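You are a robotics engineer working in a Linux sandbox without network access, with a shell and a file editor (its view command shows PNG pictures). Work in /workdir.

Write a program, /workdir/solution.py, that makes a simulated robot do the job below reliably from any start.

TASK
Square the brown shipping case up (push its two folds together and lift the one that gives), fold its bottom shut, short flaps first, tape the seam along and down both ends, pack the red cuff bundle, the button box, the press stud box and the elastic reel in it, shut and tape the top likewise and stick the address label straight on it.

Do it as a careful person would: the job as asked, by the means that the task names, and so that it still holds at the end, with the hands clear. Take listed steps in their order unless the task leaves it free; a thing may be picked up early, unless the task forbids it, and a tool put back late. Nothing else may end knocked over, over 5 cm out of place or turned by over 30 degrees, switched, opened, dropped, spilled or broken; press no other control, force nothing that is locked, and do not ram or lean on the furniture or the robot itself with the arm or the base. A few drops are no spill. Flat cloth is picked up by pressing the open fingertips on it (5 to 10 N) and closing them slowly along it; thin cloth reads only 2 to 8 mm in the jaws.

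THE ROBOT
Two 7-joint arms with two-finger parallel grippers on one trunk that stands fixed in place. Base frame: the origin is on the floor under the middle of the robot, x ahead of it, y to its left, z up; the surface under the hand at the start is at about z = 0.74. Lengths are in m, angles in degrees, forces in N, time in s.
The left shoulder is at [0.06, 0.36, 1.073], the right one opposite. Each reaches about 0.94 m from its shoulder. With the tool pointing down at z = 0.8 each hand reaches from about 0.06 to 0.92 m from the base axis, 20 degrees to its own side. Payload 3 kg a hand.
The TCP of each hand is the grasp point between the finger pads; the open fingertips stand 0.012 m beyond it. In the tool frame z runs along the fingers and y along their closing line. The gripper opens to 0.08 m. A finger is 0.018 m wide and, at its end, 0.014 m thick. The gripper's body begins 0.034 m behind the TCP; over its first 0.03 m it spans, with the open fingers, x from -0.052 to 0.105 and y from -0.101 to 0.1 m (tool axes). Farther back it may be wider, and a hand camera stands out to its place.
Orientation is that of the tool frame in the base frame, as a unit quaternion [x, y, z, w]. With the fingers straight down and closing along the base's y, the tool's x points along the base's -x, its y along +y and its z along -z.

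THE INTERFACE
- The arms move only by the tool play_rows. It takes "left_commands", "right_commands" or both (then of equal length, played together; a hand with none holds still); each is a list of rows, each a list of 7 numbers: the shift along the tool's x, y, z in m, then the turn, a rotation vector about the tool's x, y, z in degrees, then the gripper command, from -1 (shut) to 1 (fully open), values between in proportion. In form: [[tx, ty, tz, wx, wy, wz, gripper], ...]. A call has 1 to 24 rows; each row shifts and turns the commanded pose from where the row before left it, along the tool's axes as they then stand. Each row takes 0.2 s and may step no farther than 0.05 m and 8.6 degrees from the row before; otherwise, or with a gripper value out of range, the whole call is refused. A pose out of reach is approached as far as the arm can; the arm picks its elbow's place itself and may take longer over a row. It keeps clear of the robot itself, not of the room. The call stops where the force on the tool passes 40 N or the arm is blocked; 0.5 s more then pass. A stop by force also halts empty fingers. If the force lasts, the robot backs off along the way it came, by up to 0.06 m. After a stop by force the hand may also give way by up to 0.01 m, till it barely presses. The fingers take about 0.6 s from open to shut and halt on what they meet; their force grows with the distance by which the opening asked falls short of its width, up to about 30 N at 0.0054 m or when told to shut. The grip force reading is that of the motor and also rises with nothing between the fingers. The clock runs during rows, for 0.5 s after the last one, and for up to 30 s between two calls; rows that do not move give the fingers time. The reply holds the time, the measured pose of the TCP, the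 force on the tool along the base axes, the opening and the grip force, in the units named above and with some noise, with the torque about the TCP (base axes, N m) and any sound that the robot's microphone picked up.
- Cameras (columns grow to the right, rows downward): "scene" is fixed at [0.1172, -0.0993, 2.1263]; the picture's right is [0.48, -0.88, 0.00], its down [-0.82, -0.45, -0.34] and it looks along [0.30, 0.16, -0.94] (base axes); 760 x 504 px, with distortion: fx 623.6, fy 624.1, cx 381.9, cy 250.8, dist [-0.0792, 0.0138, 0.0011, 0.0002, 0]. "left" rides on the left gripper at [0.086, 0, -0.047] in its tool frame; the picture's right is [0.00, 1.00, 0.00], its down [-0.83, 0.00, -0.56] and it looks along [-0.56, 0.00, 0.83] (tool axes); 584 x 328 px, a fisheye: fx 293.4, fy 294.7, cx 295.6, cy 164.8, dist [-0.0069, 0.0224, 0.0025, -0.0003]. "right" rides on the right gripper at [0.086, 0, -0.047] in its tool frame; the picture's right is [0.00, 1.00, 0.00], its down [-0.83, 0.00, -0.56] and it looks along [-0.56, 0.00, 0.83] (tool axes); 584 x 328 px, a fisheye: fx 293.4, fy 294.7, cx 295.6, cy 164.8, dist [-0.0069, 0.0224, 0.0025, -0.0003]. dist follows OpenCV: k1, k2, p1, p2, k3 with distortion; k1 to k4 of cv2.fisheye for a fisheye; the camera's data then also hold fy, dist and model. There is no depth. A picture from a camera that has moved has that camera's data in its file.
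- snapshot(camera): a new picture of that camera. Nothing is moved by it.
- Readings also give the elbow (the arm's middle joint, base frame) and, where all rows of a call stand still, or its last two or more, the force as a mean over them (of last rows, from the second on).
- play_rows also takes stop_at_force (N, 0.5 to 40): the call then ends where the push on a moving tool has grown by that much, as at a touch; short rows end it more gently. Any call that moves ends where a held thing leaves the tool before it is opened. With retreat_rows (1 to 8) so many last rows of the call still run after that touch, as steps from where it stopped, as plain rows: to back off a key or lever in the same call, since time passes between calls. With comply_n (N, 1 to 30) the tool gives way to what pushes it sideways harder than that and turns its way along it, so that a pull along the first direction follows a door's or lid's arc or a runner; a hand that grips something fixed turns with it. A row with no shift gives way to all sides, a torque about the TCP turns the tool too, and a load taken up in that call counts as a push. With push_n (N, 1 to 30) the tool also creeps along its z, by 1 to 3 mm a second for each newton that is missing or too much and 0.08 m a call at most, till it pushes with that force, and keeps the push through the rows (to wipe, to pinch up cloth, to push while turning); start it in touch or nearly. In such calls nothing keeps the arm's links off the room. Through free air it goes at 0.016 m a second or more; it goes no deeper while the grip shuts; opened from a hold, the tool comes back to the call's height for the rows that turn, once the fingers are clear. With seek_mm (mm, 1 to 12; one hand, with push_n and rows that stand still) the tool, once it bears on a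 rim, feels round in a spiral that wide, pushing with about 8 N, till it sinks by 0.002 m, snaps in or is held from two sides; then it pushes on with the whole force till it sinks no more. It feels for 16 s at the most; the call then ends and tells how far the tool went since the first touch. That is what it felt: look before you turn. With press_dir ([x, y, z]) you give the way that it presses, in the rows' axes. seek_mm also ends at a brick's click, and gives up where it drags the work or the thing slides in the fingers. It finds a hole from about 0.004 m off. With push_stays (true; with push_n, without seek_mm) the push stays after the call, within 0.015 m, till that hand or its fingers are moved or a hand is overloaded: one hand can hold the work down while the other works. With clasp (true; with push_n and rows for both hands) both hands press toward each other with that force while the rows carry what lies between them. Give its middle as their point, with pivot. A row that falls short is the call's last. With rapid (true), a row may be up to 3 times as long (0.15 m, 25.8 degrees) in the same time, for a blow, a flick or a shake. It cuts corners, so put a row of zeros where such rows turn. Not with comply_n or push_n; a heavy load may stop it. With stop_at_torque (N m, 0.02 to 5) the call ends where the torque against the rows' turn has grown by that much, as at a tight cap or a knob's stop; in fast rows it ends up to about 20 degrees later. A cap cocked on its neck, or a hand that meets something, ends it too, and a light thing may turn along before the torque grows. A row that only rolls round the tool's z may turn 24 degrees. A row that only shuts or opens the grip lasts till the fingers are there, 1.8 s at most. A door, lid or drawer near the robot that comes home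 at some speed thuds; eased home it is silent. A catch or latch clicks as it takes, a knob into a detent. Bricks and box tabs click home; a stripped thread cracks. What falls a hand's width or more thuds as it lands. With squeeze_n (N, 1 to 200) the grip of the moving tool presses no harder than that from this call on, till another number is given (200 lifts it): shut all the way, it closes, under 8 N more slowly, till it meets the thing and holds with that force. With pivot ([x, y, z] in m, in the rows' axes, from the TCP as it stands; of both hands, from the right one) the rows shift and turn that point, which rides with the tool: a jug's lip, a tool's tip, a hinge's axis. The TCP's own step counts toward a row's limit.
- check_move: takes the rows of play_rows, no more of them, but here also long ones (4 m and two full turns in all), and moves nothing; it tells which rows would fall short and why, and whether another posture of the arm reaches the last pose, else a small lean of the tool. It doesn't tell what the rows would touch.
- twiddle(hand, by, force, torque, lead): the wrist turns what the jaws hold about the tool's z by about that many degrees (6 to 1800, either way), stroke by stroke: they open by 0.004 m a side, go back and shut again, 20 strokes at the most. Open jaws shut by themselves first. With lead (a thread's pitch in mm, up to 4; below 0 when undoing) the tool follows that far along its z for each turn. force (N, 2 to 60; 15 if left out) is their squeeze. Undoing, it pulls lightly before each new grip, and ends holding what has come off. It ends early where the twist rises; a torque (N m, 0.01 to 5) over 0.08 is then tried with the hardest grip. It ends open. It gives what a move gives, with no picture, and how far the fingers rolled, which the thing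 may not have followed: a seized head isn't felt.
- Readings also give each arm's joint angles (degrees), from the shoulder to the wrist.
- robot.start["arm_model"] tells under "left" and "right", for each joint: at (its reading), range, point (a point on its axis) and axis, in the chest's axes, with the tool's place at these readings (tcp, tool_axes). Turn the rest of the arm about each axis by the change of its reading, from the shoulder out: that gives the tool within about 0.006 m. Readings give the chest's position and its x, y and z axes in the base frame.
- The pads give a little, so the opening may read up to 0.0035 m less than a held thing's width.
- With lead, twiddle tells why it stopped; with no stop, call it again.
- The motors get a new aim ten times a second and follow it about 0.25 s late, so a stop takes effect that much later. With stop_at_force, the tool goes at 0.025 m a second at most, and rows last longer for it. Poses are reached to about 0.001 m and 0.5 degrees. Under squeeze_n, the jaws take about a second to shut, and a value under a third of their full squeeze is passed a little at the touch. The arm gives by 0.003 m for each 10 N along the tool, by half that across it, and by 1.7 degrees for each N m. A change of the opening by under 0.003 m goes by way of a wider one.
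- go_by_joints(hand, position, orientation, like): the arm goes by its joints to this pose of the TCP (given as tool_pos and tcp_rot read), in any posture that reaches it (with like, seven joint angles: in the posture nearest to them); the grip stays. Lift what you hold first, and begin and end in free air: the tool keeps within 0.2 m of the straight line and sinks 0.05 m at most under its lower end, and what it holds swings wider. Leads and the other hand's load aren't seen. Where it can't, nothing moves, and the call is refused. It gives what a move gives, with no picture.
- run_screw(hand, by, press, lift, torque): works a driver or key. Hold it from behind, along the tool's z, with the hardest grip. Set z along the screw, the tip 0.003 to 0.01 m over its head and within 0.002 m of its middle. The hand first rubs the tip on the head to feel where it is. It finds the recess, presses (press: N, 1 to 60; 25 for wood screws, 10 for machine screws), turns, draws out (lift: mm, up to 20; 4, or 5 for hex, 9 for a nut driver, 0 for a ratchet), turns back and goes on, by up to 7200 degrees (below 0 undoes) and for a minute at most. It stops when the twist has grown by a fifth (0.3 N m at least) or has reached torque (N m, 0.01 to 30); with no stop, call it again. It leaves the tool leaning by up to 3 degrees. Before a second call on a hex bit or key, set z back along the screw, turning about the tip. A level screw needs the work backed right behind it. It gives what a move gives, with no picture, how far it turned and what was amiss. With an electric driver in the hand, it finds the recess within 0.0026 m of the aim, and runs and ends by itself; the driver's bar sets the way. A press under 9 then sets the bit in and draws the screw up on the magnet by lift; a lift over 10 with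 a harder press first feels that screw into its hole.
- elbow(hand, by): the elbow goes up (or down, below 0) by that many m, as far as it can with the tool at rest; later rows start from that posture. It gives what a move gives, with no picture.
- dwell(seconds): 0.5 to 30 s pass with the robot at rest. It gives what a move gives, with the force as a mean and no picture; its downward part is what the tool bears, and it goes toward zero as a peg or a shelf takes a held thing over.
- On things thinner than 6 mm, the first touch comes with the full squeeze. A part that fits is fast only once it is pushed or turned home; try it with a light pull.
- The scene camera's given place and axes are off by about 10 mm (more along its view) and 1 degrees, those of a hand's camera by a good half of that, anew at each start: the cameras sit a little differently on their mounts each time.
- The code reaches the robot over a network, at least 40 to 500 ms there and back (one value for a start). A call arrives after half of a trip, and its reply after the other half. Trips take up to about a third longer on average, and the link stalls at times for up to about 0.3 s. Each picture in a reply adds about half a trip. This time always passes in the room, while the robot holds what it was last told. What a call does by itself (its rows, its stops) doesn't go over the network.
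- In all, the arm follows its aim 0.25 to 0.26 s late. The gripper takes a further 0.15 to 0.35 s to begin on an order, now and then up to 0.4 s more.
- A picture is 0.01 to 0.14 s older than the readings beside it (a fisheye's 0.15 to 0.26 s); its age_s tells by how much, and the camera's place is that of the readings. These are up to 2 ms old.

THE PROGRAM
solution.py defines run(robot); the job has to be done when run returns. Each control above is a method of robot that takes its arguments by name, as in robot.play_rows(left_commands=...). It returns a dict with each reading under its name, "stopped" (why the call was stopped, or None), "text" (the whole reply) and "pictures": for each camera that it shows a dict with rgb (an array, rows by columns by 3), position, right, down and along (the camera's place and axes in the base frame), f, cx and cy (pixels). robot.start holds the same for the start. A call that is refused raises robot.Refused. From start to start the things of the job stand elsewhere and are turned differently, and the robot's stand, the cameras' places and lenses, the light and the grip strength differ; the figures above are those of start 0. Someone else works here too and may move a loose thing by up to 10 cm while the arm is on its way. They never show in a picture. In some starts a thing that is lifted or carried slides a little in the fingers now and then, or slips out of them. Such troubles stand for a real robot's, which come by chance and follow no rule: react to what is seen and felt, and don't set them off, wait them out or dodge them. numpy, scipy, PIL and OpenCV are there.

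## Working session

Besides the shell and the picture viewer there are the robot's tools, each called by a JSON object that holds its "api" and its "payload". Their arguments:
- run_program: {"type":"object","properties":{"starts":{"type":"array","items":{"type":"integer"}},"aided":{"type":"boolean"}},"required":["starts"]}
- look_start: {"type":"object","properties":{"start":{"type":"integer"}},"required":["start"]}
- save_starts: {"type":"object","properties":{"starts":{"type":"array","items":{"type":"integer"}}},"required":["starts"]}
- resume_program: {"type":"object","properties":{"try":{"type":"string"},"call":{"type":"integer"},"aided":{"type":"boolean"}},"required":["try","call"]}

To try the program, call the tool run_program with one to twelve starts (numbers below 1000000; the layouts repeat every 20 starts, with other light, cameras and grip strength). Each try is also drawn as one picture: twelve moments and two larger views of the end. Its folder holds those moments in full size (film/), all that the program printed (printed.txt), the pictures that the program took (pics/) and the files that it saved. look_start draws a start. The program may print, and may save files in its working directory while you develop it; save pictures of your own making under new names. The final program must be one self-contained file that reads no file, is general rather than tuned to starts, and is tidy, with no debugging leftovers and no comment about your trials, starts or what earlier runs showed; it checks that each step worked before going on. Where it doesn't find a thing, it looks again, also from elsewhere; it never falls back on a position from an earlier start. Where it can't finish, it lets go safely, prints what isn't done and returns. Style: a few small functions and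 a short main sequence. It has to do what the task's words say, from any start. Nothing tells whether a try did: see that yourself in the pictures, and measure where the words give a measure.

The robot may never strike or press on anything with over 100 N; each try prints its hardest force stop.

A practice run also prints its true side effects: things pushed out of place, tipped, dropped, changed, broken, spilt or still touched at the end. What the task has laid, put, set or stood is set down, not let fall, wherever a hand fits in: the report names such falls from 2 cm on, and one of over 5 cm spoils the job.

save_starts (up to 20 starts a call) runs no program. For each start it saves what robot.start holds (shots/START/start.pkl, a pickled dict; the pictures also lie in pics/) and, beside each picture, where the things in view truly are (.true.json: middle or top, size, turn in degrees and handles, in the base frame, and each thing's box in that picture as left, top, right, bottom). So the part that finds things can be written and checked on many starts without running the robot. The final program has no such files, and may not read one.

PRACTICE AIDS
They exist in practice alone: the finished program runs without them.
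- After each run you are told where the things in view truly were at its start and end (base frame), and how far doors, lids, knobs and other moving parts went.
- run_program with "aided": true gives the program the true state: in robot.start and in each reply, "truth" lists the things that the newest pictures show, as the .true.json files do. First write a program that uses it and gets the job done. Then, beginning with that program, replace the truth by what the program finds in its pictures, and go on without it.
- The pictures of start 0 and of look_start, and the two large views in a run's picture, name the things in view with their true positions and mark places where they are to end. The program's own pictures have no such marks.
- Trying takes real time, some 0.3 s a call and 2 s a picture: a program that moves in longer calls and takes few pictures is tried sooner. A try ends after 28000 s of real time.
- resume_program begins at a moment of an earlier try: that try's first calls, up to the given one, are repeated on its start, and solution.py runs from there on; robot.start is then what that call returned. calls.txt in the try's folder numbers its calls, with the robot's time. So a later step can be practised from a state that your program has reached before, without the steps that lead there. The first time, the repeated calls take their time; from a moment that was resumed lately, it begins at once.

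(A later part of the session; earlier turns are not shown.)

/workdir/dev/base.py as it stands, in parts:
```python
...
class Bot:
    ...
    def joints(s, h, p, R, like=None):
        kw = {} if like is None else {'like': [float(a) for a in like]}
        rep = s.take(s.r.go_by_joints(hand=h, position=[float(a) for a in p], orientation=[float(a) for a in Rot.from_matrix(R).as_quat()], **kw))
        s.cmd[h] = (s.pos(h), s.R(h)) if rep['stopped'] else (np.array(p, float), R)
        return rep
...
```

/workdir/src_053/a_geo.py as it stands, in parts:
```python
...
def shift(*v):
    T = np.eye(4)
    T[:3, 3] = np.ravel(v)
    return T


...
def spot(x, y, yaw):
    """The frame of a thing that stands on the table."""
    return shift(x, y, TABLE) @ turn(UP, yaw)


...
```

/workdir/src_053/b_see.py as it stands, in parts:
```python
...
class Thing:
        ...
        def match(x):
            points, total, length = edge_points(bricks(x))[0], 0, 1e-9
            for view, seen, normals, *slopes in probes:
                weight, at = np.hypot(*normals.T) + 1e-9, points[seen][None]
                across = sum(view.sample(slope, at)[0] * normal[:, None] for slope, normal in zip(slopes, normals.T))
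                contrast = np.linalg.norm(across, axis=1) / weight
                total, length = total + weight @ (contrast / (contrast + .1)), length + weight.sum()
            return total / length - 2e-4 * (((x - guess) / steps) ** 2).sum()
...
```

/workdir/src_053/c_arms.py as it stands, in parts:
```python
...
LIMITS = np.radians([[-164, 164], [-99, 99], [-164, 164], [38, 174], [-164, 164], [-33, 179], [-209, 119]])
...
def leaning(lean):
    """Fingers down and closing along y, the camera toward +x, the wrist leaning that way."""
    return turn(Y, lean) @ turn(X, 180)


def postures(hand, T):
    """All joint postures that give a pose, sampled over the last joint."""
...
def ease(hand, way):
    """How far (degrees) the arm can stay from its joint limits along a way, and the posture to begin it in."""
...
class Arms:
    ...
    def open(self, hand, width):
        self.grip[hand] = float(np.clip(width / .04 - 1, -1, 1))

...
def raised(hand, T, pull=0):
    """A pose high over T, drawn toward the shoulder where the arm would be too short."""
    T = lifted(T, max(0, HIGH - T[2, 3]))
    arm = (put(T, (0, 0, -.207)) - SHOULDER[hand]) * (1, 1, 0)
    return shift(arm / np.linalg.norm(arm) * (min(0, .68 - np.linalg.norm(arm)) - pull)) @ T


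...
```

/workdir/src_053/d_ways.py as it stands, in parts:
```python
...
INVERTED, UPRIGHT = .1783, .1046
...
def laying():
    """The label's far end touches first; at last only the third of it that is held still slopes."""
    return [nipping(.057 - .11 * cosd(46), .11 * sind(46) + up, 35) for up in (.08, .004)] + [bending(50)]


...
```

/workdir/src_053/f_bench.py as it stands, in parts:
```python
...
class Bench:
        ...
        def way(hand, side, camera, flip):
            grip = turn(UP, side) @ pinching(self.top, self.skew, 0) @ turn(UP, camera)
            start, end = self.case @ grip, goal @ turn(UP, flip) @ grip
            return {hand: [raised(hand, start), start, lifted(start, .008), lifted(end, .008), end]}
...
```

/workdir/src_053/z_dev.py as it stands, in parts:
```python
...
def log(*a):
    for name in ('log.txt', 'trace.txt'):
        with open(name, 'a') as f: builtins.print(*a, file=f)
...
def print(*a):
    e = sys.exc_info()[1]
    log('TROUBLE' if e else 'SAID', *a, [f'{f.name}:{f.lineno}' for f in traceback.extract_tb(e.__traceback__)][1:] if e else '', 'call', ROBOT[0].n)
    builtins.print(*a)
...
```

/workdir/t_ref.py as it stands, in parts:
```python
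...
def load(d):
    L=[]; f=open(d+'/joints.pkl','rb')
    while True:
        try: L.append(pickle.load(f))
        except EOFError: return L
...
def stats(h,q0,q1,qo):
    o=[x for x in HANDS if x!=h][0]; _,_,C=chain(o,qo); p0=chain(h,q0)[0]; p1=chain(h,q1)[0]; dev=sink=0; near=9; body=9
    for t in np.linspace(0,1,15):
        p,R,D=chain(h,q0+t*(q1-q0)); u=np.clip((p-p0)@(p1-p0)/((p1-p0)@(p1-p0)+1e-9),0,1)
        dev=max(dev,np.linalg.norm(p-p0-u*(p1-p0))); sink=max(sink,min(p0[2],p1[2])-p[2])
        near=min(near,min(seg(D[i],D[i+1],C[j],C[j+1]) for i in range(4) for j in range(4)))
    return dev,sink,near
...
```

View /tmp/m.png

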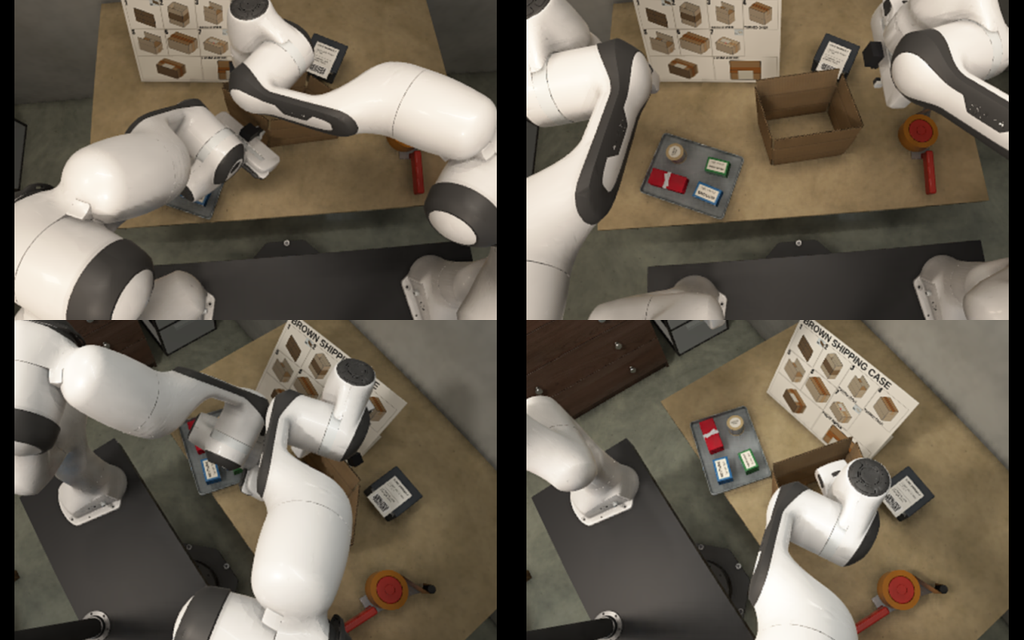

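```bash
cd /workdir && grep -H "not where I saw\|cannot find" runs/04[4-9]_start*/log.txt runs/05*_start*/log.txt | sed 's/runs.//; s/.log.txt:TROUBLE Trying to//' | cut -c1-130; python - <<'E'
import glob,re,numpy as np
for f in sorted(glob.glob('/workdir/runs/05[03]_start*/log.txt')):
    o=[]
    for l in open(f):
        m=re.match(r'  refit (.*) tint (\S+) \[(.*)\]',l)
        if m:
            x=np.array(m[3].split(),float)
            if np.hypot(*x[:2])>.008 or abs(x[2])>4 and 'reel' not in m[1]: o.append(f'{m[1][-6:]} t{m[2]} {np.hypot(*x[:2])*1000:.0f}mm {x[2]:.0f}d')
    print(f[14:25],o)
E
```

```text
050_start65 pack the elastic reel: the elastic reel is not where I saw it ['pack:1413', 'confirm:921'] call 339
050_start69 stick the address label on: the address label is not where I saw it ['label:1453', 'confirm:921'] call 548
050_start70 stick the address label on: the address label is not where I saw it ['label:1453', 'confirm:921'] call 519
050_start72 tape the bottom: the tape gun is not where I saw it ['tape:1298', 'confirm:921'] call 263
050_start78 pack the button box: the button box is not where I saw it ['pack:1413', 'confirm:921'] call 395
050_start78 pack the button box: the button box is not where I saw it ['pack:1413', 'confirm:921'] call 422
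050_start78 pack the button box: the button box is not where I saw it ['pack:1413', 'confirm:921'] call 449
053_start85 pack the red cuff bundle: the red cuff bundle is not where I saw it ['pack:1520', 'pick:1491', 'confirm:949'] call 302
053_start97 pack the red cuff bundle: the red cuff bundle is not where I saw it ['pack:1520', 'pick:1491', 'confirm:949'] call 295
053_start98 pack the elastic reel: the elastic reel is not where I saw it ['pack:1520', 'pick:1491', 'confirm:949'] call 442
050_start60 ['g case t0.99 13mm -1d']
050_start62 ['g case t0.99 16mm 22d', 'g case t0.99 9mm 4d', ' label t0.97 9mm 5d']
050_start64 [' label t1.00 15mm -2d']
050_start65 ['c reel t1.00 36mm -12d']
050_start67 ['g case t0.99 20mm 14d']
050_start69 ['g case t0.99 11mm 10d', 'ud box t0.04 3mm 18d', ' label t-0.13 81mm 15d']
050_start70 [' label t-0.98 110mm 33d']
050_start71 [' label t0.96 8mm -4d']
050_start72 ['g case t0.99 10mm 12d', 'g case t0.99 8mm 1d', 'pe gun t-1.00 55mm -3d', ' label t0.97 9mm -6d']
050_start73 ['g case t0.99 15mm 14d']
050_start75 [' label t0.93 10mm 0d']
050_start78 ['g case t0.99 7mm 12d', 'on box t-0.67 28mm 1d', 'on box t-0.68 30mm 1d', 'on box t-0.68 28mm 1d']
053_start80 [' label t-0.97 103mm 34d']
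053_start81 [' label t-0.59 80mm 28d']
053_start82 ['g case t0.99 14mm 18d', 'g case t0.99 13mm 8d', ' label t-0.86 31mm 4d']
053_start84 [' label t-0.88 35mm 2d']
053_start85 ['bundle t0.61 18mm -8d']
053_start87 ['g case t0.98 16mm 12d', ' label t-1.00 111mm 39d']
053_start90 [' label t-0.96 98mm -32d']
053_start91 ['g case t0.99 13mm -3d', 'on box t-0.21 13mm -2d', 'ud box t0.04 12mm -4d', ' label t-0.82 82mm -5d']
053_start92 ['g case t0.99 3mm 4d', ' label t-0.86 36mm 6d']
053_start93 ['g case t0.98 15mm 16d', 'g case t0.98 11mm 8d', 'g case t0.98 8mm 5d', ' label t-0.86 27mm 1d']
053_start97 ['bundle t0.62 18mm -11d']
053_start98 ['g case t0.99 7mm 12d', 'g case t0.99 5mm 7d', 'g case t0.99 11mm -1d', ' label t-0.90 111mm 4d']
```

```bash
cd /workdir && python t_ends.py 053 && python - <<'E'
from PIL import Image
im=Image.open('/tmp/m.png'); print(im.size)
E
grep -c . runs/053_start91/trace.txt; grep -n "TROUBLE" runs/053_start{81,82,84,87,90,91,92,93,98,80}/log.txt | cut -c1-250; grep -n "limit at 40" runs/053_start*/trace.txt | cut -c1-170
```

```text
(1200, 440)
815
runs/053_start82/log.txt:106:TROUBLE Trying to pack the button box: stopped in row 8 (left hand): the held thing left the tool; the commanded pose is now the measured one ['pack:1520', 'pick:1497', 'go:482', 'move:478'] call 337
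runs/053_start87/log.txt:56:TROUBLE Trying to tape the bottom: stopped in row 8 (right hand): the held thing left the tool; the commanded pose is now the measured one ['tape:1363', 'tape_seam:1384', 'take_gun:1343', 'go:482', 'move:478'] call 166
runs/053_start87/log.txt:133:TROUBLE Trying to pack the button box: a pose was out of reach ['pack:1529', 'release:1510', 'by:496', 'go:482', 'move:478'] call 383
runs/053_start87/log.txt:201:TROUBLE Trying to stick the address label on: a pose was out of reach ['label:1551', 'go:482', 'move:478'] call 587
runs/053_start87/log.txt:208:TROUBLE Trying to stick the address label on: a pose was out of reach ['label:1551', 'go:482', 'move:478'] call 601
runs/053_start87/log.txt:215:TROUBLE Trying to stick the address label on: a pose was out of reach ['label:1551', 'go:482', 'move:478'] call 615
runs/053_start91/log.txt:51:TROUBLE Trying to tape the bottom: stopped in row 1 (right hand): the force on the tool passed its limit at 40 N (the readings are from after the stop); the commanded pose is now the measured one ['tape:1363', 'tape_seam:1
runs/053_start91/log.txt:63:TROUBLE Trying to tape the bottom: stopped in row 1 (right hand): the force on the tool passed its limit at 40 N (the readings are from after the stop); the commanded pose is now the measured one ['tape:1363', 'tape_seam:1
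runs/053_start98/log.txt:53:TROUBLE Trying to tape the bottom: stopped in row 8 (right hand): the held thing left the tool; the commanded pose is now the measured one ['tape:1363', 'tape_seam:1384', 'take_gun:1343', 'go:482', 'move:478'] call 178
runs/053_start98/log.txt:134:TROUBLE Trying to pack the elastic reel: stopped in row 7 (left hand): the held thing left the tool; the commanded pose is now the measured one ['pack:1520', 'pick:1497', 'go:482', 'move:478'] call 415
runs/053_start98/log.txt:141:TROUBLE Trying to pack the elastic reel: the elastic reel is not where I saw it ['pack:1520', 'pick:1491', 'confirm:949'] call 442
runs/053_start81/trace.txt:675:518 1105s jaws:489<peel_label:1568 r [ 0.755 -0.242  0.846] F[ 1.1 -0.2  2.8] T0.22 g0.0004 m26 stopped in row 2 (right hand): the force on
runs/053_start85/trace.txt:493:368 833s pick:1490<pack:1520 l [0.462 0.03  0.864] F[-0.2  1.1  3.7] T0.12 g0.0658 m43 stopped in row 6 (left hand): the force on the tool 
runs/053_start85/trace.txt:494:TROUBLE Trying to pack the red cuff bundle: stopped in row 6 (left hand): the force on the tool passed its limit at 40 N (the readings are 
runs/053_start91/trace.txt:202:152 348s jaws:489<take_gun:1341 r [ 0.528 -0.483  0.755] F[-0.1 -1.2  0.2] T0.07 g0.0216 m33 stopped in row 1 (right hand): the force on th
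runs/053_start91/trace.txt:203:TROUBLE Trying to tape the bottom: stopped in row 1 (right hand): the force on the tool passed its limit at 40 N (the readings are from aft
runs/053_start91/trace.txt:258:196 412s jaws:489<take_gun:1341 r [ 0.53  -0.483  0.756] F[-0.1 -0.5  0. ] T0.16 g0.0218 m34 stopped in row 1 (right hand): the force on th
runs/053_start91/trace.txt:259:TROUBLE Trying to tape the bottom: stopped in row 1 (right hand): the force on the tool passed its limit at 40 N (the readings are from aft
```

View /tmp/m.png

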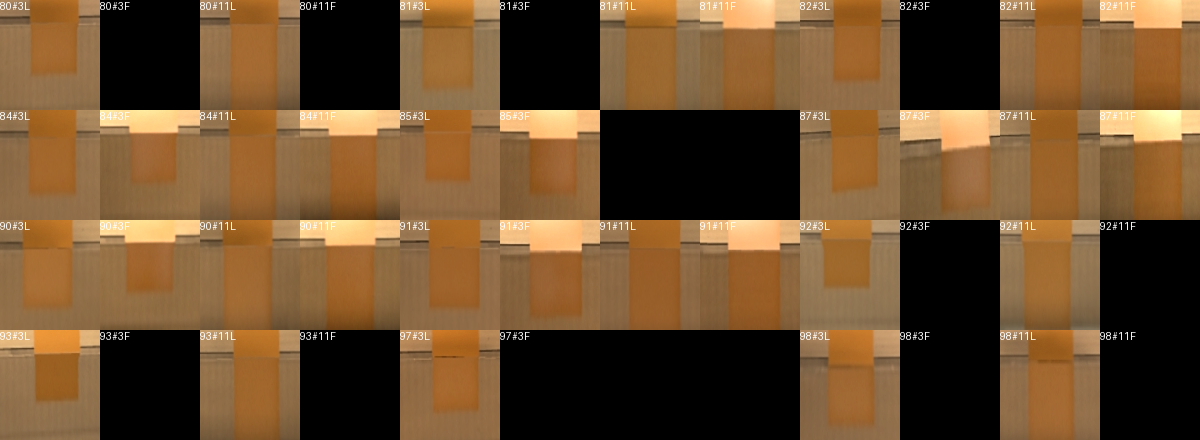

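```bash
cd /workdir && ./show 053_start91 146 153 170; echo; ./show 053_start91 191 197 170; echo;  ./show 053_start91 234 243 170; echo; ./show 053_start87 159 170 170; echo; ./show 053_start98 172 180 170;  echo; ./show 053_start98 411 418 170; echo; ./show 053_start82 333 340 170; grep -A14 "TROUBLE" runs/053_start98/log.txt | grep -v "edges\|fit " | cut -c1-150 | head -40
```

```text
146 snap right ['confirm:946'] case [.634, -.135, .866] -15.0 90; fbof=44.2
147 340s take_gun:1336 r [ .528 -.483 .78 ] F[ .2 -.4 .3] T.04 g.052 m32
148 342s take_gun:1337 r [ .528 -.482 .759] F[.4 .1 .7] T.03 g.052 m33
149 344s jaws:489 r [ .528 -.482 .759] F[ 1.2 -.8 . ] T.12 g.0222 m33
150 346s jaws:489 r [ .528 -.482 .759] F[-.9 1. -.2] T.06 g.0261 m33
151 348s take_gun:1340 r [ .528 -.482 .755] F[-.4 -.7 -.1] T.03 g.0261 m34
152 348s jaws:489 r [ .528 -.483 .755] F[-.1 -1.2 .2] T.07 g.0216 m33 stopped in row 1 (right hand): the force on the tool passed its limit at 40 N (the readings are from
153 349s let_go:1070 r [ .528 -.482 .755] F[-.6 -.7 .9] T.25 g.0216 m33

191 404s take_gun:1336 r [ .529 -.483 .781] F[-.5 -.1 -.2] T.05 g.0517 m32
192 405s take_gun:1337 r [ .53 -.483 .759] F[-.4 .3 -.5] T.01 g.0517 m33
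193 407s jaws:489 r [ .53 -.483 .759] F[-.3 .1 .7] T.09 g.0223 m33
194 410s jaws:489 r [ .53 -.483 .759] F[-.3 -.7 .4] T.02 g.0262 m33
195 411s take_gun:1340 r [ .53 -.483 .756] F[ .3 .8 -.2] T.00 g.0262 m34
196 412s jaws:489 r [ .53 -.483 .756] F[-.1 -.5 . ] T.16 g.0218 m34 stopped in row 1 (right hand): the force on the tool passed its limit at 40 N (the readings are from a
197 413s let_go:1070 r [ .53 -.483 .756] F[.3 .4 .2] T.24 g.0218 m34

234 snap right ['confirm:946'] case [.634, -.135, .866] -15.0 90; fbof=44.2
235 467s take_gun:1336 r [ .531 -.484 .781] F[-.3 .5 . ] T.06 g.0519 m33
236 468s take_gun:1337 r [ .531 -.484 .759] F[-.7 .1 .5] T.03 g.0519 m34
237 471s jaws:489 r [ .531 -.484 .759] F[-.7 .6 .4] T.11 g.0221 m34
238 473s jaws:489 r [ .531 -.484 .759] F[-.2 -.3 -.3] T.03 g.0258 m34
239 474s take_gun:1340 r [ .531 -.484 .756] F[. .7 2. ] T.01 g.0258 m34
240 477s jaws:489 r [ .531 -.484 .756] F[ .9 . -.2] T.09 g.0219 m34
241 479s take_gun:1342 r [ .531 -.485 .785] F[ .4 .4 -3.4] T.31 g.0219 m32
242 484s take_gun:1343 r [ .531 -.484 1.205] F[-1. . -3.8] T.32 g.0219 m55
243 489s tape_seam:1386 r [ .787 -.135 1.213] F[-1. -.4 -3.3] T.17 g.0219 m39

159 391s take_gun:1336 r [ .566 -.585 .781] F[ .1 .3 -.6] T.05 g.052 m46
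160 392s take_gun:1337 r [ .564 -.586 .759] F[ .7 .2 -.3] T.04 g.052 m47
161 395s jaws:489 r [ .564 -.586 .759] F[ .2 -.6 -.5] T.11 g.0217 m47
162 398s jaws:489 r [ .564 -.586 .759] F[-.1 -.3 1.2] T.04 g.0261 m47
163 399s take_gun:1340 r [ .566 -.585 .756] F[-.3 -.7 .2] T.03 g.0261 m47
164 401s jaws:489 r [ .566 -.585 .756] F[-1. 1.4 -.1] T.44 g.022 m47
165 403s take_gun:1342 r [ .565 -.586 .785] F[-.8 .3 -4.1] T.32 g.022 m45
166 405s take_gun:1343 r [ .565 -.586 .959] F[-1.1 .2 .8] T.10 g.0 m45 stopped in row 8 (right hand): the held thing left the tool; the commanded pose is now the measured
167 407s let_go:1075 r [ .559 -.587 1.008] F[ .6 -.2 .4] T.01 g.0 m46
168 408s rise:518 r [ .56 -.586 1.107] F[-.9 .7 -.1] T.01 g.0 m54
169 411s by_joints:525 r [ .668 -.314 1.133] F[ .2 .4 -.6] T.05 g.0 m61
170 413s by_joints:525 l [ .643 -.029 1.133] F[-.5 . 1.2] T.06 g.0798 m41

172 414s take_gun:1337 r [ .524 -.563 .759] F[-.9 -.6 .6] T.04 g.0519 m37
173 417s jaws:489 r [ .524 -.563 .759] F[-1. . 1.4] T.20 g.0219 m37
174 420s jaws:489 r [ .524 -.563 .759] F[.3 .1 .6] T.03 g.0262 m37
175 421s take_gun:1340 r [ .524 -.563 .755] F[ .4 -.5 1.5] T.05 g.0262 m37
176 424s jaws:489 r [ .524 -.563 .755] F[.7 .2 3.2] T.24 g.022 m37
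177 426s take_gun:1342 r [ .523 -.563 .785] F[ .3 .8 -4.5] T.28 g.022 m35
178 428s take_gun:1343 r [ .523 -.562 .961] F[.1 .6 1.4] T.09 g.0 m34 stopped in row 8 (right hand): the held thing left the tool; the commanded pose is now the measured 
179 430s let_go:1075 r [ .516 -.562 1.009] F[-.3 -.9 .8] T.02 g.0 m36
180 431s rise:518 r [ .517 -.561 1.108] F[-.2 -.1 -.1] T.04 g.0 m44

411 snap left ['confirm:946'] case [.504, -.173, .792] 165.0 90; batf=-69.4 baw=9.2 ftf=-69.3 babof=90 ltf=-62.6 lbof=89.7
412 943s pick:1493 l [.701 .255 .821] F[ .4 -.5 .4] T.04 g.069 m46
413 945s pick:1495 l [.701 .253 .784] F[ 1.3 .5 -.9] T.03 g.069 m42
414 948s jaws:489 l [.701 .254 .784] F[-1.1 1.3 . ] T.04 g.0524 m42
415 950s pick:1497 l [.7 .257 .925] F[-.3 .1 .6] T.09 g.0 m42 stopped in row 7 (left hand): the held thing left the tool; the commanded pose is now the measured one
416 952s let_go:1075 l [.681 .267 .969] F[-.2 -.2 -.9] T.02 g.0 m39
417 953s rise:518 l [.68 .268 1.108] F[-.1 . -.4] T.07 g.0 m32
418 956s by_joints:525 r [ .523 -.234 1.11 ] F[ .5 -.4 -.6] T.02 g.0001 m44

333 snap left ['confirm:946'] case [.461, .11, .792] 27.0 90; rtf=-62.1 ftf=-69.7 rw=89.8 rbof=89.7 fbof=90 babof=90
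334 735s pick:1493 l [.602 .34 .812] F[ . -.6 .1] T.04 g.0634 m65
335 738s pick:1495 l [.602 .34 .776] F[-.4 -.1 .1] T.01 g.0634 m61
336 740s jaws:489 l [.602 .34 .776] F[ 1. .5 -.3] T.03 g.0476 m61
337 742s pick:1497 l [.6 .338 .972] F[ .5 .7 -.6] T.06 g.0 m68 stopped in row 8 (left hand): the held thing left the tool; the commanded pose is now the measured one
338 744s rise:518 l [.6 .339 1.111] F[ .8 -.6 -.2] T.04 g.0 m56
339 746s by_joints:525 l [.494 .176 1.11 ] F[ . .2 -.8] T.05 g.0 m42
340 748s by_joints:525 r [ .493 -.093 1.11 ] F[-.5 -.3 -.6] T.05 g.0 m48
TROUBLE Trying to tape the bottom: stopped in row 8 (right hand): the held thing left the tool; the commanded pose is now the measured one ['tape:1363
  case [  0.6808  -0.0589 165.5   ] skew 90 flaps 83 44 moved 1 err [-4.1     0.8764] 0.5 |  babof=43 fbof=46.2 rbof=86.5 lbof=86.7 baw=90.2
  best of 492: [  0.6808  -0.0589 165.5   ] 7 cpu 1
  case [  0.6805  -0.0589 165.5   ] skew 90 flaps 82 44 moved 0 err [-3.858   0.9389] 0.5 |  babof=43 fbof=46.2 rbof=86.5 lbof=86.7 baw=90.2
    roll [ 0.     6.    -0.05  -0.002] 0 [] call 231
    roll [ 0.     6.    -0.05  -0.002] 1.5 [] call 232
    roll [ 0.     6.    -0.05  -0.002] 3 ['rip'] call 233
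--
TROUBLE Trying to pack the elastic reel: stopped in row 7 (left hand): the held thing left the tool; the commanded pose is now the measured one ['pack
  case [  0.5246  -0.0997 -14.875 ] skew 89 flaps -57 -66 moved 2 err [ 1.3478 -0.9354] 0.1 |  batf=-69.4 ftf=-69.3 rtf=-61.9 ltf=-62.6 baw=90.2 babof
  best of 12: 330 16 cpu 0
TROUBLE Trying to pack the elastic reel: the elastic reel is not where I saw it ['pack:1520', 'pick:1491', 'confirm:949'] call 442
  case [  0.5243  -0.0997 -14.75  ] skew 90 flaps -57 -67 moved 0 err [ 1.104  -1.0019] 0.2 |  batf=-69.4 ftf=-69.3 rtf=-61.9 ltf=-62.6 baw=90.2 babof
  best of 12: 330 16 cpu 0
  REFUSED 475 go_by_joints it found no way there; nothing moved left [ 0.52 -0.13  1.11] [ 84.  20. -48.  97.  42.  65.  97.] [-64.2, 20.4, 78.6, 114.
  REFUSED 477 go_by_joints it found no way there; nothing moved left [ 0.52 -0.13  1.11] [ 84.  20. -48.  97.  42.  65.  97.] [-3.1, -20.5, -4.1, 130.
#10 fold the top shut (call 482, t 1069)
  case [  0.5243  -0.0997 -15.    ] skew 90 flaps -50 -65 moved 0 err [ 1.1083 -0.9971] 0.0 |  rtf=-61.9 ltf=-62.6 ftf=-69.3 batf=-69.4 lw=89.8 rbof=8
```

```bash
cd /workdir && sed -n '150,154p' runs/053_start91/calls.txt | cut -c1-300; cat runs/053_start91/printed.txt | cut -c1-200; python - <<'E'
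import pickle
f=open('runs/053_start91/joints.pkl','rb')
while True:
    n,name,kw,r=pickle.load(f)
    if n in (152,): print(r['text']); break
E
grep -h "jaws:489<take_gun:1341" runs/053_start*/trace.txt | cut -c1-110 | awk '{print $5,$6,$7,$8,$9,$10,$11,$12,$13,$14}' | head -30; grep -h "^end" runs/053_start*/log.txt
```

```text
150 346.5 s play_rows
151 347.5 s play_rows
152 348.5 s play_rows
153 349.3 s play_rows
154 351.7 s play_rows
Trying to tape the bottom: stopped in row 1 (right hand): the force on the tool passed its limit at 40 N (the readings are from after the stop); the commanded pose is now the measured one
Trying to tape the bottom: stopped in row 1 (right hand): the force on the tool passed its limit at 40 N (the readings are from after the stop); the commanded pose is now the measured one
The case is packed, taped and labelled.
t: 348.5
left_tool_pos: [0.5, 0.42, 1.1399]
left_tcp_rot: [0.001, 1.0, -0.002, 0.001]
left_force: [0.6, 0.1, 0.1]
left_mean force: [-0.09, -0.39, -0.09]
left_ft_torque: [0.02, -0.01, -0.05]
left_finger_gap: 0.0798
left_grip_force: 0.1
left_joint angles: [-2.5, -20.6, -4.7, 130.2, -1.5, 70.3, -6.5]
left_elbow: [0.0261, 0.3669, 1.3973]
right_tool_pos: [0.5284, -0.4828, 0.7554]
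right_tcp_rot: [-0.073, 0.995, 0.005, 0.061]
right_force: [-0.1, -1.2, 0.2]
right_mean force: [-0.4, -0.06, 1.05]
right_ft_torque: [-0.01, -0.03, -0.06]
right_finger_gap: 0.0216
right_grip_force: 23.2
right_joint angles: [-14.2, 28.1, 1.9, 140.6, 19.9, 5.1, -40.7]
right_elbow: [0.2759, -0.4095, 1.3118]
right joints allow a turn about the tool's z of: [190.0, -230.0]
chest position: [0.0, -0.0001, 1.073]
chest axes: [[1.0, 0.0, 0.0], [0.0, 1.0, 0.0], [0.0, 0.0, 1.0]]
stops so far: 1, the hardest at 40 N
stopped in row 1 (right hand): the force on the tool passed its limit at 40 N (the readings are from after the stop); the commanded pose is now the measured one
[ 0.501 -0.481 0.756] F[1.5 0. 5.6] T0.22 g0.0218 m28
[ 0.5 -0.48 0.756] F[-1.6 0.1 4.3] T0.11 g0.0219 m28
[ 0.534 -0.466 0.756] F[ 0.7 -1.2 3.4] T0.25 g0.0218
[ 0.534 -0.466 0.756] F[0.7 0.5 4.1] T0.25 g0.0219 m34
[ 0.483 -0.376 0.755] F[-0.9 0.6 2.1] T0.32 g0.0219 m22
[ 0.486 -0.383 0.756] F[-1.7 0.7 0.3] T0.47 g0.0218 m23
[ 0.463 -0.471 0.756] F[0.5 0.5 1.2] T0.32 g0.022 m22
[ 0.466 -0.47 0.756] F[-0.8 -1.1 3.8] T0.36 g0.0222 m22
[ 0.487 -0.414 0.756] F[-0.8 -1. 2.7] T0.27 g0.0219 m23
[ 0.566 -0.585 0.756] F[-1. 1.4 -0.1] T0.44 g0.022 m47
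[ 0.559 -0.614 0.755] F[-0.6 0.6 0.8] T0.47 g0.0221 m51
[ 0.566 -0.588 0.756] F[-1. -0.6 2.4] T0.32 g0.0219 m48
[ 0.436 -0.525 0.755] F[-0.4 -0.9 0.1] T0.09 g0.0219 m21
[ 0.434 -0.53 0.756] F[ 0. -0.2 0.7] T0.16 g0.0219
[ 0.528 -0.483 0.755] F[-0.1 -1.2 0.2] T0.07 g0.0216 m33
[ 0.53 -0.483 0.756] F[-0.1 -0.5 0. ] T0.16 g0.0218
[ 0.531 -0.484 0.756] F[ 0.9 0. -0.2] T0.09 g0.0219
[ 0.53 -0.486 0.756] F[-0.2 -0.2 0.4] T0.24 g0.022 m34
[ 0.592 -0.382 0.756] F[-2.2 -0.9 2.5] T0.33 g0.0222 m42
[ 0.592 -0.383 0.756] F[-0.7 -1. 0.2] T0.26 g0.0221 m42
[ 0.634 -0.371 0.756] F[-2.2 1. 2.2] T0.24 g0.022 m54
[ 0.635 -0.37 0.756] F[-0.8 0.4 2.2] T0.23 g0.0221 m47
[ 0.415 -0.364 0.756] F[-0.4 1.4 -0.2] T0.44 g0.0219 m11
[ 0.524 -0.563 0.755] F[0.7 0.2 3.2] T0.24 g0.022 m37
[ 0.5 -0.58 0.756] F[ 0.2 -0.3 -0.1] T0.12 g0.0217
[ 0.524 -0.568 0.755] F[-0.7 0. 0.4] T0.07 g0.0219 m38
end 539 1146.2 grip 0.1 0.1
end 557 1182.4 grip 0.1 0.1
end 593 1296.6 grip 0.0 0.1
end 531 1245.7 grip 0.1 0.1
end 372 843.6 grip 0.0 26.9
end 618 1402.3 grip 0.1 37.1
end 538 1241.0 grip 0.1 0.0
end 625 1301.8 grip 0.0 0.1
end 525 1347.4 grip 0.0 0.1
end 572 1228.4 grip 0.0 0.0
end 333 705.4 grip 40.6 31.2
end 670 1512.7 grip 0.0 0.1
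```

```bash
cd /workdir && cat mk ed.py && cat dev/x_label.py && cat > /tmp/t.py <<'E'
exec(open('t_ref.py').read().split('rows=[]')[0])
out=pickle.load(open('/tmp/ref.pkl','rb'))
for x,y in ((.5,.42),(.45,.52),(.42,.58),(.35,.62)):
    T=spot(x,-y,180)@shift(0,0,.4)@leaning(0); e,q=ease('right',[T]); 
    print(x,y,round(e),np.round(q),[round(stats(r[3],r[4],r[5],q)[2],2) for r,s in out if r[0]=='NO' and s[2]<.2])
print([ (r[1],r[2],np.round(r[5]).astype(int).tolist()) for r,s in out if r[0]=='ok' and (r[5][5]<8 or abs(r[5][4])>95)][:30])
case=spot(.5395,-.1527,15.125); way=[case@shift(0,.037,UPRIGHT)@T for T in laying()]; way=[raised('right',way[0]),*way]
for T in way:
    Q=np.degrees(postures('right',T)); m=np.minimum(Q-np.degrees(LIMITS[:,0]),np.degrees(LIMITS[:,1])-Q).min(1); print(np.round(T[:3,3],2)); print(np.c_[Q,m][m>0][::3].round())
E
python /tmp/t.py
```

```text
#!/usr/bin/env python3
"""./mk [final] | ./mk [last=N] [from=RUN:step] [add=file]"""
import sys,glob,pickle,base64,ast
o=dict(a.split('=',1) if '=' in a else (a,1) for a in sys.argv[1:])
s=''.join(open(f).read() for f in sorted(glob.glob('/workdir/src/*.py')) if 'final' not in o or 'z_dev' not in f)
if 'last' in o: s+=f"LAST = {o['last']}\n"
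if 'from' in o:
    r,k=o['from'].split(':'); f=open(f'/workdir/runs/{r}/states.pkl','rb')
    while True:
        S=pickle.load(f)
        if S['k']==int(k): break
    s+=f"RESUME = {base64.b64encode(pickle.dumps(S))!r}\n"; print('resume',r,'call',S['n'])
if 'peek' in o: s+=f"PEEK = {o['peek'].split(',')}\n"
if 'add' in o: s+=open(o['add']).read()
ast.parse(s); open('/workdir/solution.py','w').write(s); print(len(s.split('\n')),'lines')
def sub(f,a,b):
    f='/workdir/src/'+f if '/' not in f else f
    s=open(f).read(); assert s.count(a)==1,(f,s.count(a),a); open(f,'w').write(s.replace(a,b))
def cut(f,a,b,new):
    f='/workdir/src/'+f if '/' not in f else f
    s=open(f).read(); i=s.index(a); j=s.index(b,i+1) if b else len(s); open(f,'w').write(s[:i]+new+s[j:])
def peel_test(bench):
    a = bench.arms
    L = bench.place[LABEL]
    place = spot(.58, -.05, 75) @ shift(0, .037, UPRIGHT + .03)
    over, *lay = (place @ T for T in laying())
    peel_label(bench, [over, *lay])
    log('in tool', put(inv(a.pose('right')), TRUTH['address label']['centre']))
    a.go('right', over, step=.025, swivel=5)
    a.go('right', *lay, step=.006, swivel=3)
    a.open('left', .03)
    a.swing({'left': [place @ T for T in dabbing(0)]})
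    a.go('left', place @ dabbing(.045)[0], step=.03)
    a.go('left', place @ dabbing(.0)[0], step=.01)
    a.look('left', 'right'); a.robot.snapshot(camera='scene')
    for k in range(6):
        try: a.by('left', -.005 * place[:3, 0], still=2)
        except Trouble as e: log(k, e); break
ALL = STEPS = [('peel', peel_test)]
def run(robot):
    robot = Spy(robot); ROBOT[:] = [robot]; b = Bench(Arms(robot)); b.survey(); peel_test(b)
0.5 0.42 30 [ -3. -21.  -5. 130.  -2.  70.  -6.] [np.float64(0.3), np.float64(0.3), np.float64(0.37), np.float64(0.37), np.float64(0.31), np.float64(0.31)]
0.45 0.52 30 [-19. -25.  -3. 134.  -1.  71. -21.] [np.float64(0.4), np.float64(0.4), np.float64(0.48), np.float64(0.48), np.float64(0.41), np.float64(0.41)]
0.42 0.58 30 [-33. -25.   2. 134.   1.  71. -32.] [np.float64(0.45), np.float64(0.45), np.float64(0.53), np.float64(0.53), np.float64(0.48), np.float64(0.48)]
0.35 0.62 29 [-45. -31.   3. 138.   1.  72. -43.] [np.float64(0.48), np.float64(0.48), np.float64(0.54), np.float64(0.54), np.float64(0.49), np.float64(0.49)]
[('050_start64', 682, [67, -25, -66, 142, -37, 8, -82]), ('050_start64', 707, [67, -26, -66, 142, -38, 8, -81])]
[ 0.51 -0.12  1.11]
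[[  76.  -12.  -28.  144.   81.  -31. -154.    2.]
 [   6.  -15.   39.  146.   78.  -18. -143.   15.]
 [  -3.  -18.   46.  149.   68.  -14. -132.   19.]
 [  -5.  -19.   47.  152.   57.  -13. -121.   20.]
 [  -6.  -21.   46.  154.   45.  -13. -109.   20.]
 [  -8.  -22.   45.  156.   33.  -12.  -98.   18.]
 [  -9.  -23.   43.  157.   20.  -12.  -87.   17.]
 [ -11.  -24.   42.  158.    7.  -12.  -76.   16.]
 [ -13.  -25.   41.  158.   -6.  -12.  -65.   16.]
 [ -16.  -25.   40.  157.  -19.  -12.  -54.   17.]
 [ -18.  -26.   40.  156.  -32.  -12.  -43.   18.]
 [ -21.  -26.   40.  154.  -45.  -13.  -32.   20.]
 [ -24.  -27.   41.  152.  -57.  -13.  -21.   20.]
 [ -28.  -27.   43.  149.  -68.  -14.  -10.   19.]
 [ -34.  -29.   47.  147.  -77.  -17.    1.   16.]
 [ -50.  -40.   58.  144.  -81.  -30.   12.    3.]
 [ -21.  -20.   59.  133.  134.  -10. -198.   11.]
 [ -20.  -20.   60.  136.  124.  -10. -187.   22.]
 [ -20.  -21.   61.  138.  115.   -9. -176.   24.]
 [ -21.  -23.   62.  141.  105.   -7. -165.   26.]
 [ -27.  -31.   67.  144.   99.    1. -154.   30.]
 [ -40.  -59.   73.  146.  102.   27. -143.   28.]
 [ -51.  -95.   73.  149.  112.   59. -132.    4.]
 [ -72.   76.  113.  150. -116.   70.  -14.   23.]
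 [ -89.   44.  120.  147. -106.   40.   -3.   27.]
 [  37.  -19.  -16.  145.  -99.    9.    8.   29.]
 [ -10.  -20.   27.  142. -102.   -5.   19.   28.]
 [ -19.  -21.   35.  139. -111.   -8.   31.   25.]
 [ -23.  -22.   39.  136. -120.   -9.   42.   24.]
 [ -24.  -21.   42.  134. -130.  -10.   53.   23.]
 [ -25.  -21.   45.  132. -140.  -10.   64.   23.]
 [ -26.  -21.   47.  130. -150.  -10.   75.   14.]
 [ -26.  -21.   49.  129. -159.  -11.   86.    5.]]
[ 0.51 -0.12  1.  ]
[[ -61.  -14.   96.  159.   15.  -33.  -80.    0.]
 [ -59.  -19.   92.  160.    5.  -32.  -69.    1.]
 [ -59.  -24.   89.  160.   -6.  -32.  -58.    1.]
 [ -60.  -29.   86.  159.  -16.  -33.  -47.    0.]
 [ -50.  -35.   88.  140.  148.    9. -198.   11.]
 [ -50.  -41.   89.  141.  142.   12. -187.   22.]
 [ -49.  -47.   89.  143.  136.   16. -176.   28.]
 [ -49.  -56.   89.  145.  131.   22. -165.   29.]
 [ -48.  -68.   89.  147.  128.   31. -154.   27.]
 [ -48.  -83.   90.  150.  127.   42. -143.   16.]
 [ -69.   96.   95.  156. -140.   79.  -17.    3.]
 [ -71.   78.   97.  154. -133.   67.   -6.   20.]
 [ -73.   59.   99.  152. -129.   54.    5.   22.]
 [ -77.   41.  102.  149. -127.   41.   16.   25.]
 [ -83.   26.  108.  147. -128.   30.   27.   27.]
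 [  86.  -15.  -61.  145. -131.   21.   38.   29.]
 [  59.   -8.  -35.  143. -136.   16.   49.   28.]
 [   9.   -7.   16.  141. -142.   11.   60.   22.]
 [ -24.   -9.   50.  139. -149.    9.   71.   15.]
 [ -37.  -12.   64.  138. -156.    7.   82.    8.]
 [ -43.  -16.   72.  137. -164.    5.   93.    0.]]
[ 0.51 -0.12  0.93]
[[ -61.  -42.  101.  140.  163.   17. -205.    1.]
 [ -59.  -48.  101.  141.  157.   19. -194.    7.]
 [ -57.  -55.  101.  142.  152.   22. -183.   12.]
 [ -55.  -63.  101.  144.  148.   26. -172.   16.]
 [ -53.  -72.  101.  145.  144.   31. -161.   20.]
 [ -50.  -83.  101.  147.  142.   38. -150.   16.]
 [ -47.  -95.  102.  149.  141.   45. -139.    4.]
 [ -69.   86.   84.  154. -149.   70.   -6.   13.]
 [ -67.   71.   85.  152. -145.   62.    5.   19.]
 [ -65.   56.   86.  151. -142.   53.   16.   22.]
 [ -63.   41.   86.  149. -141.   45.   27.   23.]
 [ -61.   29.   85.  147. -142.   38.   38.   22.]
 [ -56.   18.   81.  145. -144.   31.   49.   20.]
 [ -44.    8.   71.  144. -148.   26.   60.   16.]
 [  28.    3.   -1.  142. -152.   22.   71.   12.]
 [ -87.   -8.  116.  141. -157.   19.   82.    7.]
 [ -76.  -14.  107.  140. -163.   17.   93.    1.]]
[ 0.49 -0.13  0.87]
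[[  60.   20.  -24.  157.   14.  -33.  -80.    0.]
 [  72.   22.  -39.  157.    4.  -32.  -69.    1.]
 [  81.   26.  -50.  157.   -6.  -32.  -58.    1.]
 [  88.   30.  -58.  157.  -16.  -33.  -47.    0.]
 [ -77.  -33.  118.  137.  148.    9. -198.   11.]
 [ -72.  -38.  115.  139.  141.   12. -187.   22.]
 [ -67.  -44.  112.  141.  136.   17. -176.   28.]
 [ -62.  -52.  109.  143.  131.   23. -165.   31.]
 [ -57.  -64.  106.  145.  128.   32. -154.   29.]
 [ -53.  -78.  104.  147.  128.   43. -143.   21.]
 [ -48.  -96.  104.  150.  130.   56. -132.    3.]
 [ -67.   85.   81.  152. -136.   71.  -10.   14.]
 [ -63.   67.   80.  150. -131.   58.    1.   24.]
 [ -59.   49.   78.  148. -128.   45.   12.   26.]
 [ -52.   33.   73.  145. -128.   33.   23.   29.]
 [ -40.   22.   62.  143. -130.   24.   34.   31.]
 [ -20.   14.   43.  141. -135.   17.   45.   29.]
 [   9.   11.   15.  139. -141.   13.   56.   23.]
 [  38.   12.  -12.  137. -147.   10.   67.   17.]
 [  56.   13.  -29.  136. -154.    7.   78.   10.]
 [  68.   16.  -39.  135. -162.    6.   90.    2.]]
```

```bash
cd /workdir && for s in 91 93; do n=$(grep -m1 "180.     82.      0.015" runs/053_start$s/log.txt | awk '{print $NF}'); ./show 053_start$s $n $((n+26)) 125; echo; done
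```

```text
277 554s roll:1411 r [.344 .031 .964] F[-.7 .6 -3.5] T.21 g.0219 m8
278 556s wait:493 l [.672 .008 .934] F[-4.1 1.4 22. ] T.25 g.08 m56 r [.345 .031 .964] F[-1.2 -.3 -4.3] T.32 g.0219 m8
279 557s press:503 r [.351 .03 .964] F[-.1 . -4.1] T.31 g.0219 m9
280 558s press:509 r [.353 .029 .964] F[ . .2 -3.3] T.34 g.0219 m9
281 560s press:509 r [.356 .028 .964] F[-.4 .2 -4.3] T.30 g.0219 m10
282 561s press:509 r [.358 .028 .964] F[-.9 . -4.4] T.34 g.0219 m10
283 563s press:509 r [.358 .027 .964] F[-4. 1.6 -3.3] T.55 g.0219 m11 heard: rip
284 564s press:509 r [.359 .028 .964] F[-4.8 1.8 -3.8] T.57 g.0219 m11
285 565s press:509 r [.36 .028 .964] F[-5.8 2.2 -3.4] T.55 g.0219 m11
286 568s roll:1411 r [.36 .027 .925] F[-5.2 1.5 -3.1] T.56 g.0221 m13 heard: rip
287 568s roll:1411 r [.36 .027 .919] F[-5.1 2.4 -3.5] T.58 g.0221 m13
288 570s roll:1411 r [.361 .027 .913] F[-4.9 1.7 -3.2] T.53 g.0222 m14
289 573s roll:1411 r [.42 .012 1.003] F[ .1 -1.4 -2.9] T.32 g.023 m21
290 574s roll:1411 r [.439 .007 1.017] F[-.3 .6 -3.6] T.26 g.023 m23
291 575s roll:1411 r [.443 .006 1.019] F[-1.6 .7 -2.5] T.29 g.023 m24
292 576s roll:1411 r [.446 .006 1.021] F[-8. 1.8 -1. ] T.74 g.023 m24
293 577s roll:1411 r [.451 .005 1.023] F[-1.3 4.5 3.2] T.82 g.0231 m25
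294 577s roll:1411 r [.455 .004 1.025] F[-14.8 3.5 6.2] T.85 g.0236 m25
295 578s roll:1411 r [.461 .003 1.028] F[-14.5 3.8 7.3] T.87 g.0248 m26
296 580s roll:1411 r [.407 .015 1.035] F[-.3 . -4.2] T.24 g.0239 m20
297 582s last_end:1472 r [ .463 -. 1.208] F[-.7 .2 -4. ] T.20 g.0222 m32 heard: snap
298 584s rise:518 l [.667 .009 1.109] F[.6 .1 .7] T.04 g.0801 m48
299 585s put_gun_back:1351 r [ .463 -. 1.208] F[ .3 .3 -4.1] T.18 g.0222 m32
300 590s put_gun_back:1352 r [ .526 -.484 1.07 ] F[ . .6 -3.8] T.29 g.0219 m38
301 592s put_gun_back:1352 r [ .529 -.485 .798] F[ . -.3 -4.3] T.36 g.0219 m31
302 595s put_gun_back:1353 r [ .528 -.486 .756] F[ .1 -.7 -3.4] T.14 g.0219 m33 touch@12
303 598s jaws:489 r [ .528 -.486 .757] F[1. .9 1.3] T.02 g.0521 m33

212 462s roll:1411 r [.292 .057 .963] F[-.1 . -3.6] T.31 g.022 m13
213 463s wait:493 l [.614 .112 .934] F[-4.8 -.9 2.1] T.25 g.08 m54 r [.292 .057 .964] F[ .3 -.6 -3.2] T.30 g.022 m13
214 464s press:503 r [.297 .058 .964] F[ .4 -.3 -4.3] T.30 g.022 m14
215 466s press:509 r [.299 .058 .964] F[-.4 -.8 -5.3] T.30 g.022 m14
216 467s press:509 r [.301 .058 .963] F[-.9 -.1 -4.1] T.31 g.022 m14
217 469s press:509 r [.303 .058 .964] F[ .3 . -3.8] T.30 g.022 m14
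218 470s press:509 r [.305 .058 .964] F[ .4 .5 -3.8] T.35 g.022 m15
219 472s press:509 r [.306 .058 .963] F[-4.1 -.1 -4.2] T.48 g.022 m15 heard: rip
220 473s press:509 r [.306 .058 .963] F[-4.8 .4 -2.9] T.53 g.022 m15
221 475s roll:1411 r [.307 .058 .924] F[-4.7 -.2 -3.8] T.55 g.0223 m16 heard: rip
222 476s roll:1411 r [.307 .058 .918] F[-5. -.3 -3.7] T.51 g.0223 m17
223 477s roll:1411 r [.308 .058 .912] F[-4.9 .5 -4. ] T.53 g.0223 m17
224 481s roll:1411 r [.367 .057 1.003] F[ .7 -.3 -4. ] T.31 g.0227 m22
225 482s roll:1411 r [.388 .056 1.017] F[ .4 .4 -4.4] T.24 g.0226 m25
226 483s roll:1411 r [.392 .057 1.019] F[-2.6 -.6 -2.7] T.33 g.0226 m26
227 484s roll:1411 r [.395 .058 1.021] F[-7.3 .8 -.2] T.65 g.0227 m26
228 485s roll:1411 r [.4 .058 1.023] F[-11. . 4.1] T.71 g.0229 m27
229 486s roll:1411 r [.404 .058 1.026] F[-12.1 -1.5 4.5] T.79 g.0236 m28
230 486s roll:1411 r [.409 .058 1.027] F[-12.7 -.1 5.5] T.73 g.0247 m28
231 488s roll:1411 r [.355 .058 1.034] F[-.5 .5 -3.7] T.26 g.0234 m21
232 490s last_end:1472 r [.413 .057 1.208] F[ .7 .3 -4.1] T.23 g.0218 m35 heard: snap
233 492s rise:518 l [.613 .112 1.11 ] F[-.1 .4 -.2] T.04 g.0795 m61
234 493s put_gun_back:1351 r [.414 .057 1.208] F[-1.1 . -3. ] T.21 g.0218 m35
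235 498s put_gun_back:1352 r [ .632 -.373 1.037] F[ . .2 -3. ] T.27 g.022 m52
236 500s put_gun_back:1352 r [ .632 -.373 .799] F[-.5 .8 -2.8] T.33 g.022 m49
237 503s put_gun_back:1353 r [ .632 -.374 .757] F[-.7 -.3 -2.7] T.26 g.022 m49 touch@12
238 506s jaws:489 r [ .632 -.373 .757] F[ .4 -.8 .4] T.01 g.0522 m50
```

```bash
cd /workdir && grep -n -A22 "def last_end" src_050/g_job.py; python t_ends.py 050; for s in 60 62 69 70 71 73 75; do grep "roll \[180" runs/050_start$s/log.txt | awk '{$1="";print}' | sed 's/call.*//; s/  */ /g' | tr -d '\n' | cut -c1-330; echo; done
```

```text
342:    def last_end(self):
343-        """Rolls down the wall, then tips the gun and presses till its blade cuts the tape."""
344-        self.roll(*[(slope, np.interp(slope, [95, 180], [20, LAST_LEAN]), 0, .008) for slope in (95, 115, 135, 160, 180)],
345-                  (180, LAST_LEAN, .015, .007), step=.009)
346-        off = self.land((180, LAST_LEAN, .015), -self.case[:3, 0], 5.5)
347-        down = 'rip' in self.roll((180, LAST_LEAN, TAIL + .005, off))
348-        self.roll((180, 50, TAIL + .005, off + .001), step=.009)
349-        for k in range(6):
350-            if 'snap' in self.roll((180, CUT_LEAN + 1 - .8 * k, TAIL + .005, off - .003 * k), step=.006):
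351-                break
352-        self.roll((180, CUT_LEAN, TAIL, .025), step=.009)
353-        self.arms.go('right', self.case @ taping(self.top)[-1] @ gun_grip(), step=.03, swivel=5)
354-        check(down or self.again, 'the tape did not go down the end')
355-
356-
357-# ---------------------------------------------------------------- packing and labelling
358-
359-def pack(bench, item):
360-    if item not in bench.sought:
361-        return
362-    arms, (width, *_) = bench.arms, ITEMS[item]
363-    drop = bench.case @ stowing(item)
364-

 [180. 78. 0.015 0.007] []  [180. 78. 0.055 -0.01 ] ['rip']  [180. 50. 0.055 -0.009] []  [180. 43. 0.055 -0.01 ] []  [180. 42.2 0.055 -0.013] ['snap']  [180. 42. 0.05 0.025] []  [180. 78. 0.015 0.007] []  [180. 78. 0.055 -0.008] ['rip', 'snap', 'rip']  [180. 50. 0.055 -0.007] []  [180. 43. 0.055 -0.008] []  [180. 42.2 0.055 -0.0

 [180. 78. 0.015 0.007] []  [180. 78. 0.055 -0.011] ['rip']  [180. 50. 0.055 -0.01 ] []  [180. 43. 0.055 -0.011] []  [180. 42.2 0.055 -0.014] ['snap']  [180. 42. 0.05 0.025] []  [180. 78. 0.015 0.007] []  [180. 78. 0.055 -0.011] ['rip', 'snap', 'rip']  [180. 50. 0.055 -0.01 ] []  [180. 43. 0.055 -0.011] []  [180. 42.2 0.055 -0.0

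 [180. 78. 0.015 0.007] []  [180. 78. 0.055 -0.015] ['rip']  [180. 50. 0.055 -0.014] []  [180. 43. 0.055 -0.015] []  [180. 42.2 0.055 -0.018] ['snap']  [180. 42. 0.05 0.025] []  [180. 78. 0.015 0.007] []  [180. 78. 0.055 -0.01 ] ['rip', 'snap', 'rip']  [180. 50. 0.055 -0.009] []  [180. 43. 0.055 -0.01 ] []  [180. 42.2 0.055 -0.0

 [180. 78. 0.015 0.007] []  [180. 78. 0.055 -0.015] ['rip']  [180. 50. 0.055 -0.014] []  [180. 43. 0.055 -0.015] []  [180. 42.2 0.055 -0.018] ['snap']  [180. 42. 0.05 0.025] []  [180. 78. 0.015 0.007] []  [180. 78. 0.055 -0.007] ['rip', 'snap', 'rip']  [180. 50. 0.055 -0.006] ['rip']  [180. 43. 0.055 -0.007] []  [180. 42.2 0.055

 [180. 78. 0.015 0.007] []  [180. 78. 0.055 -0.008] ['rip']  [180. 50. 0.055 -0.007] []  [180. 43. 0.055 -0.008] []  [180. 42.2 0.055 -0.011] ['snap']  [180. 42. 0.05 0.025] [] 

 [180. 78. 0.015 0.007] []  [180. 78. 0.055 -0.005] ['rip']  [180. 50. 0.055 -0.004] []  [180. 43. 0.055 -0.005] []  [180. 42.2 0.055 -0.008] ['snap']  [180. 42. 0.05 0.025] []  [180. 78. 0.015 0.007] []  [180. 78. 0.055 -0.006] ['rip', 'snap', 'rip']  [180. 50. 0.055 -0.005] []  [180. 43. 0.055 -0.006] []  [180. 42.2 0.055 -0.0
```

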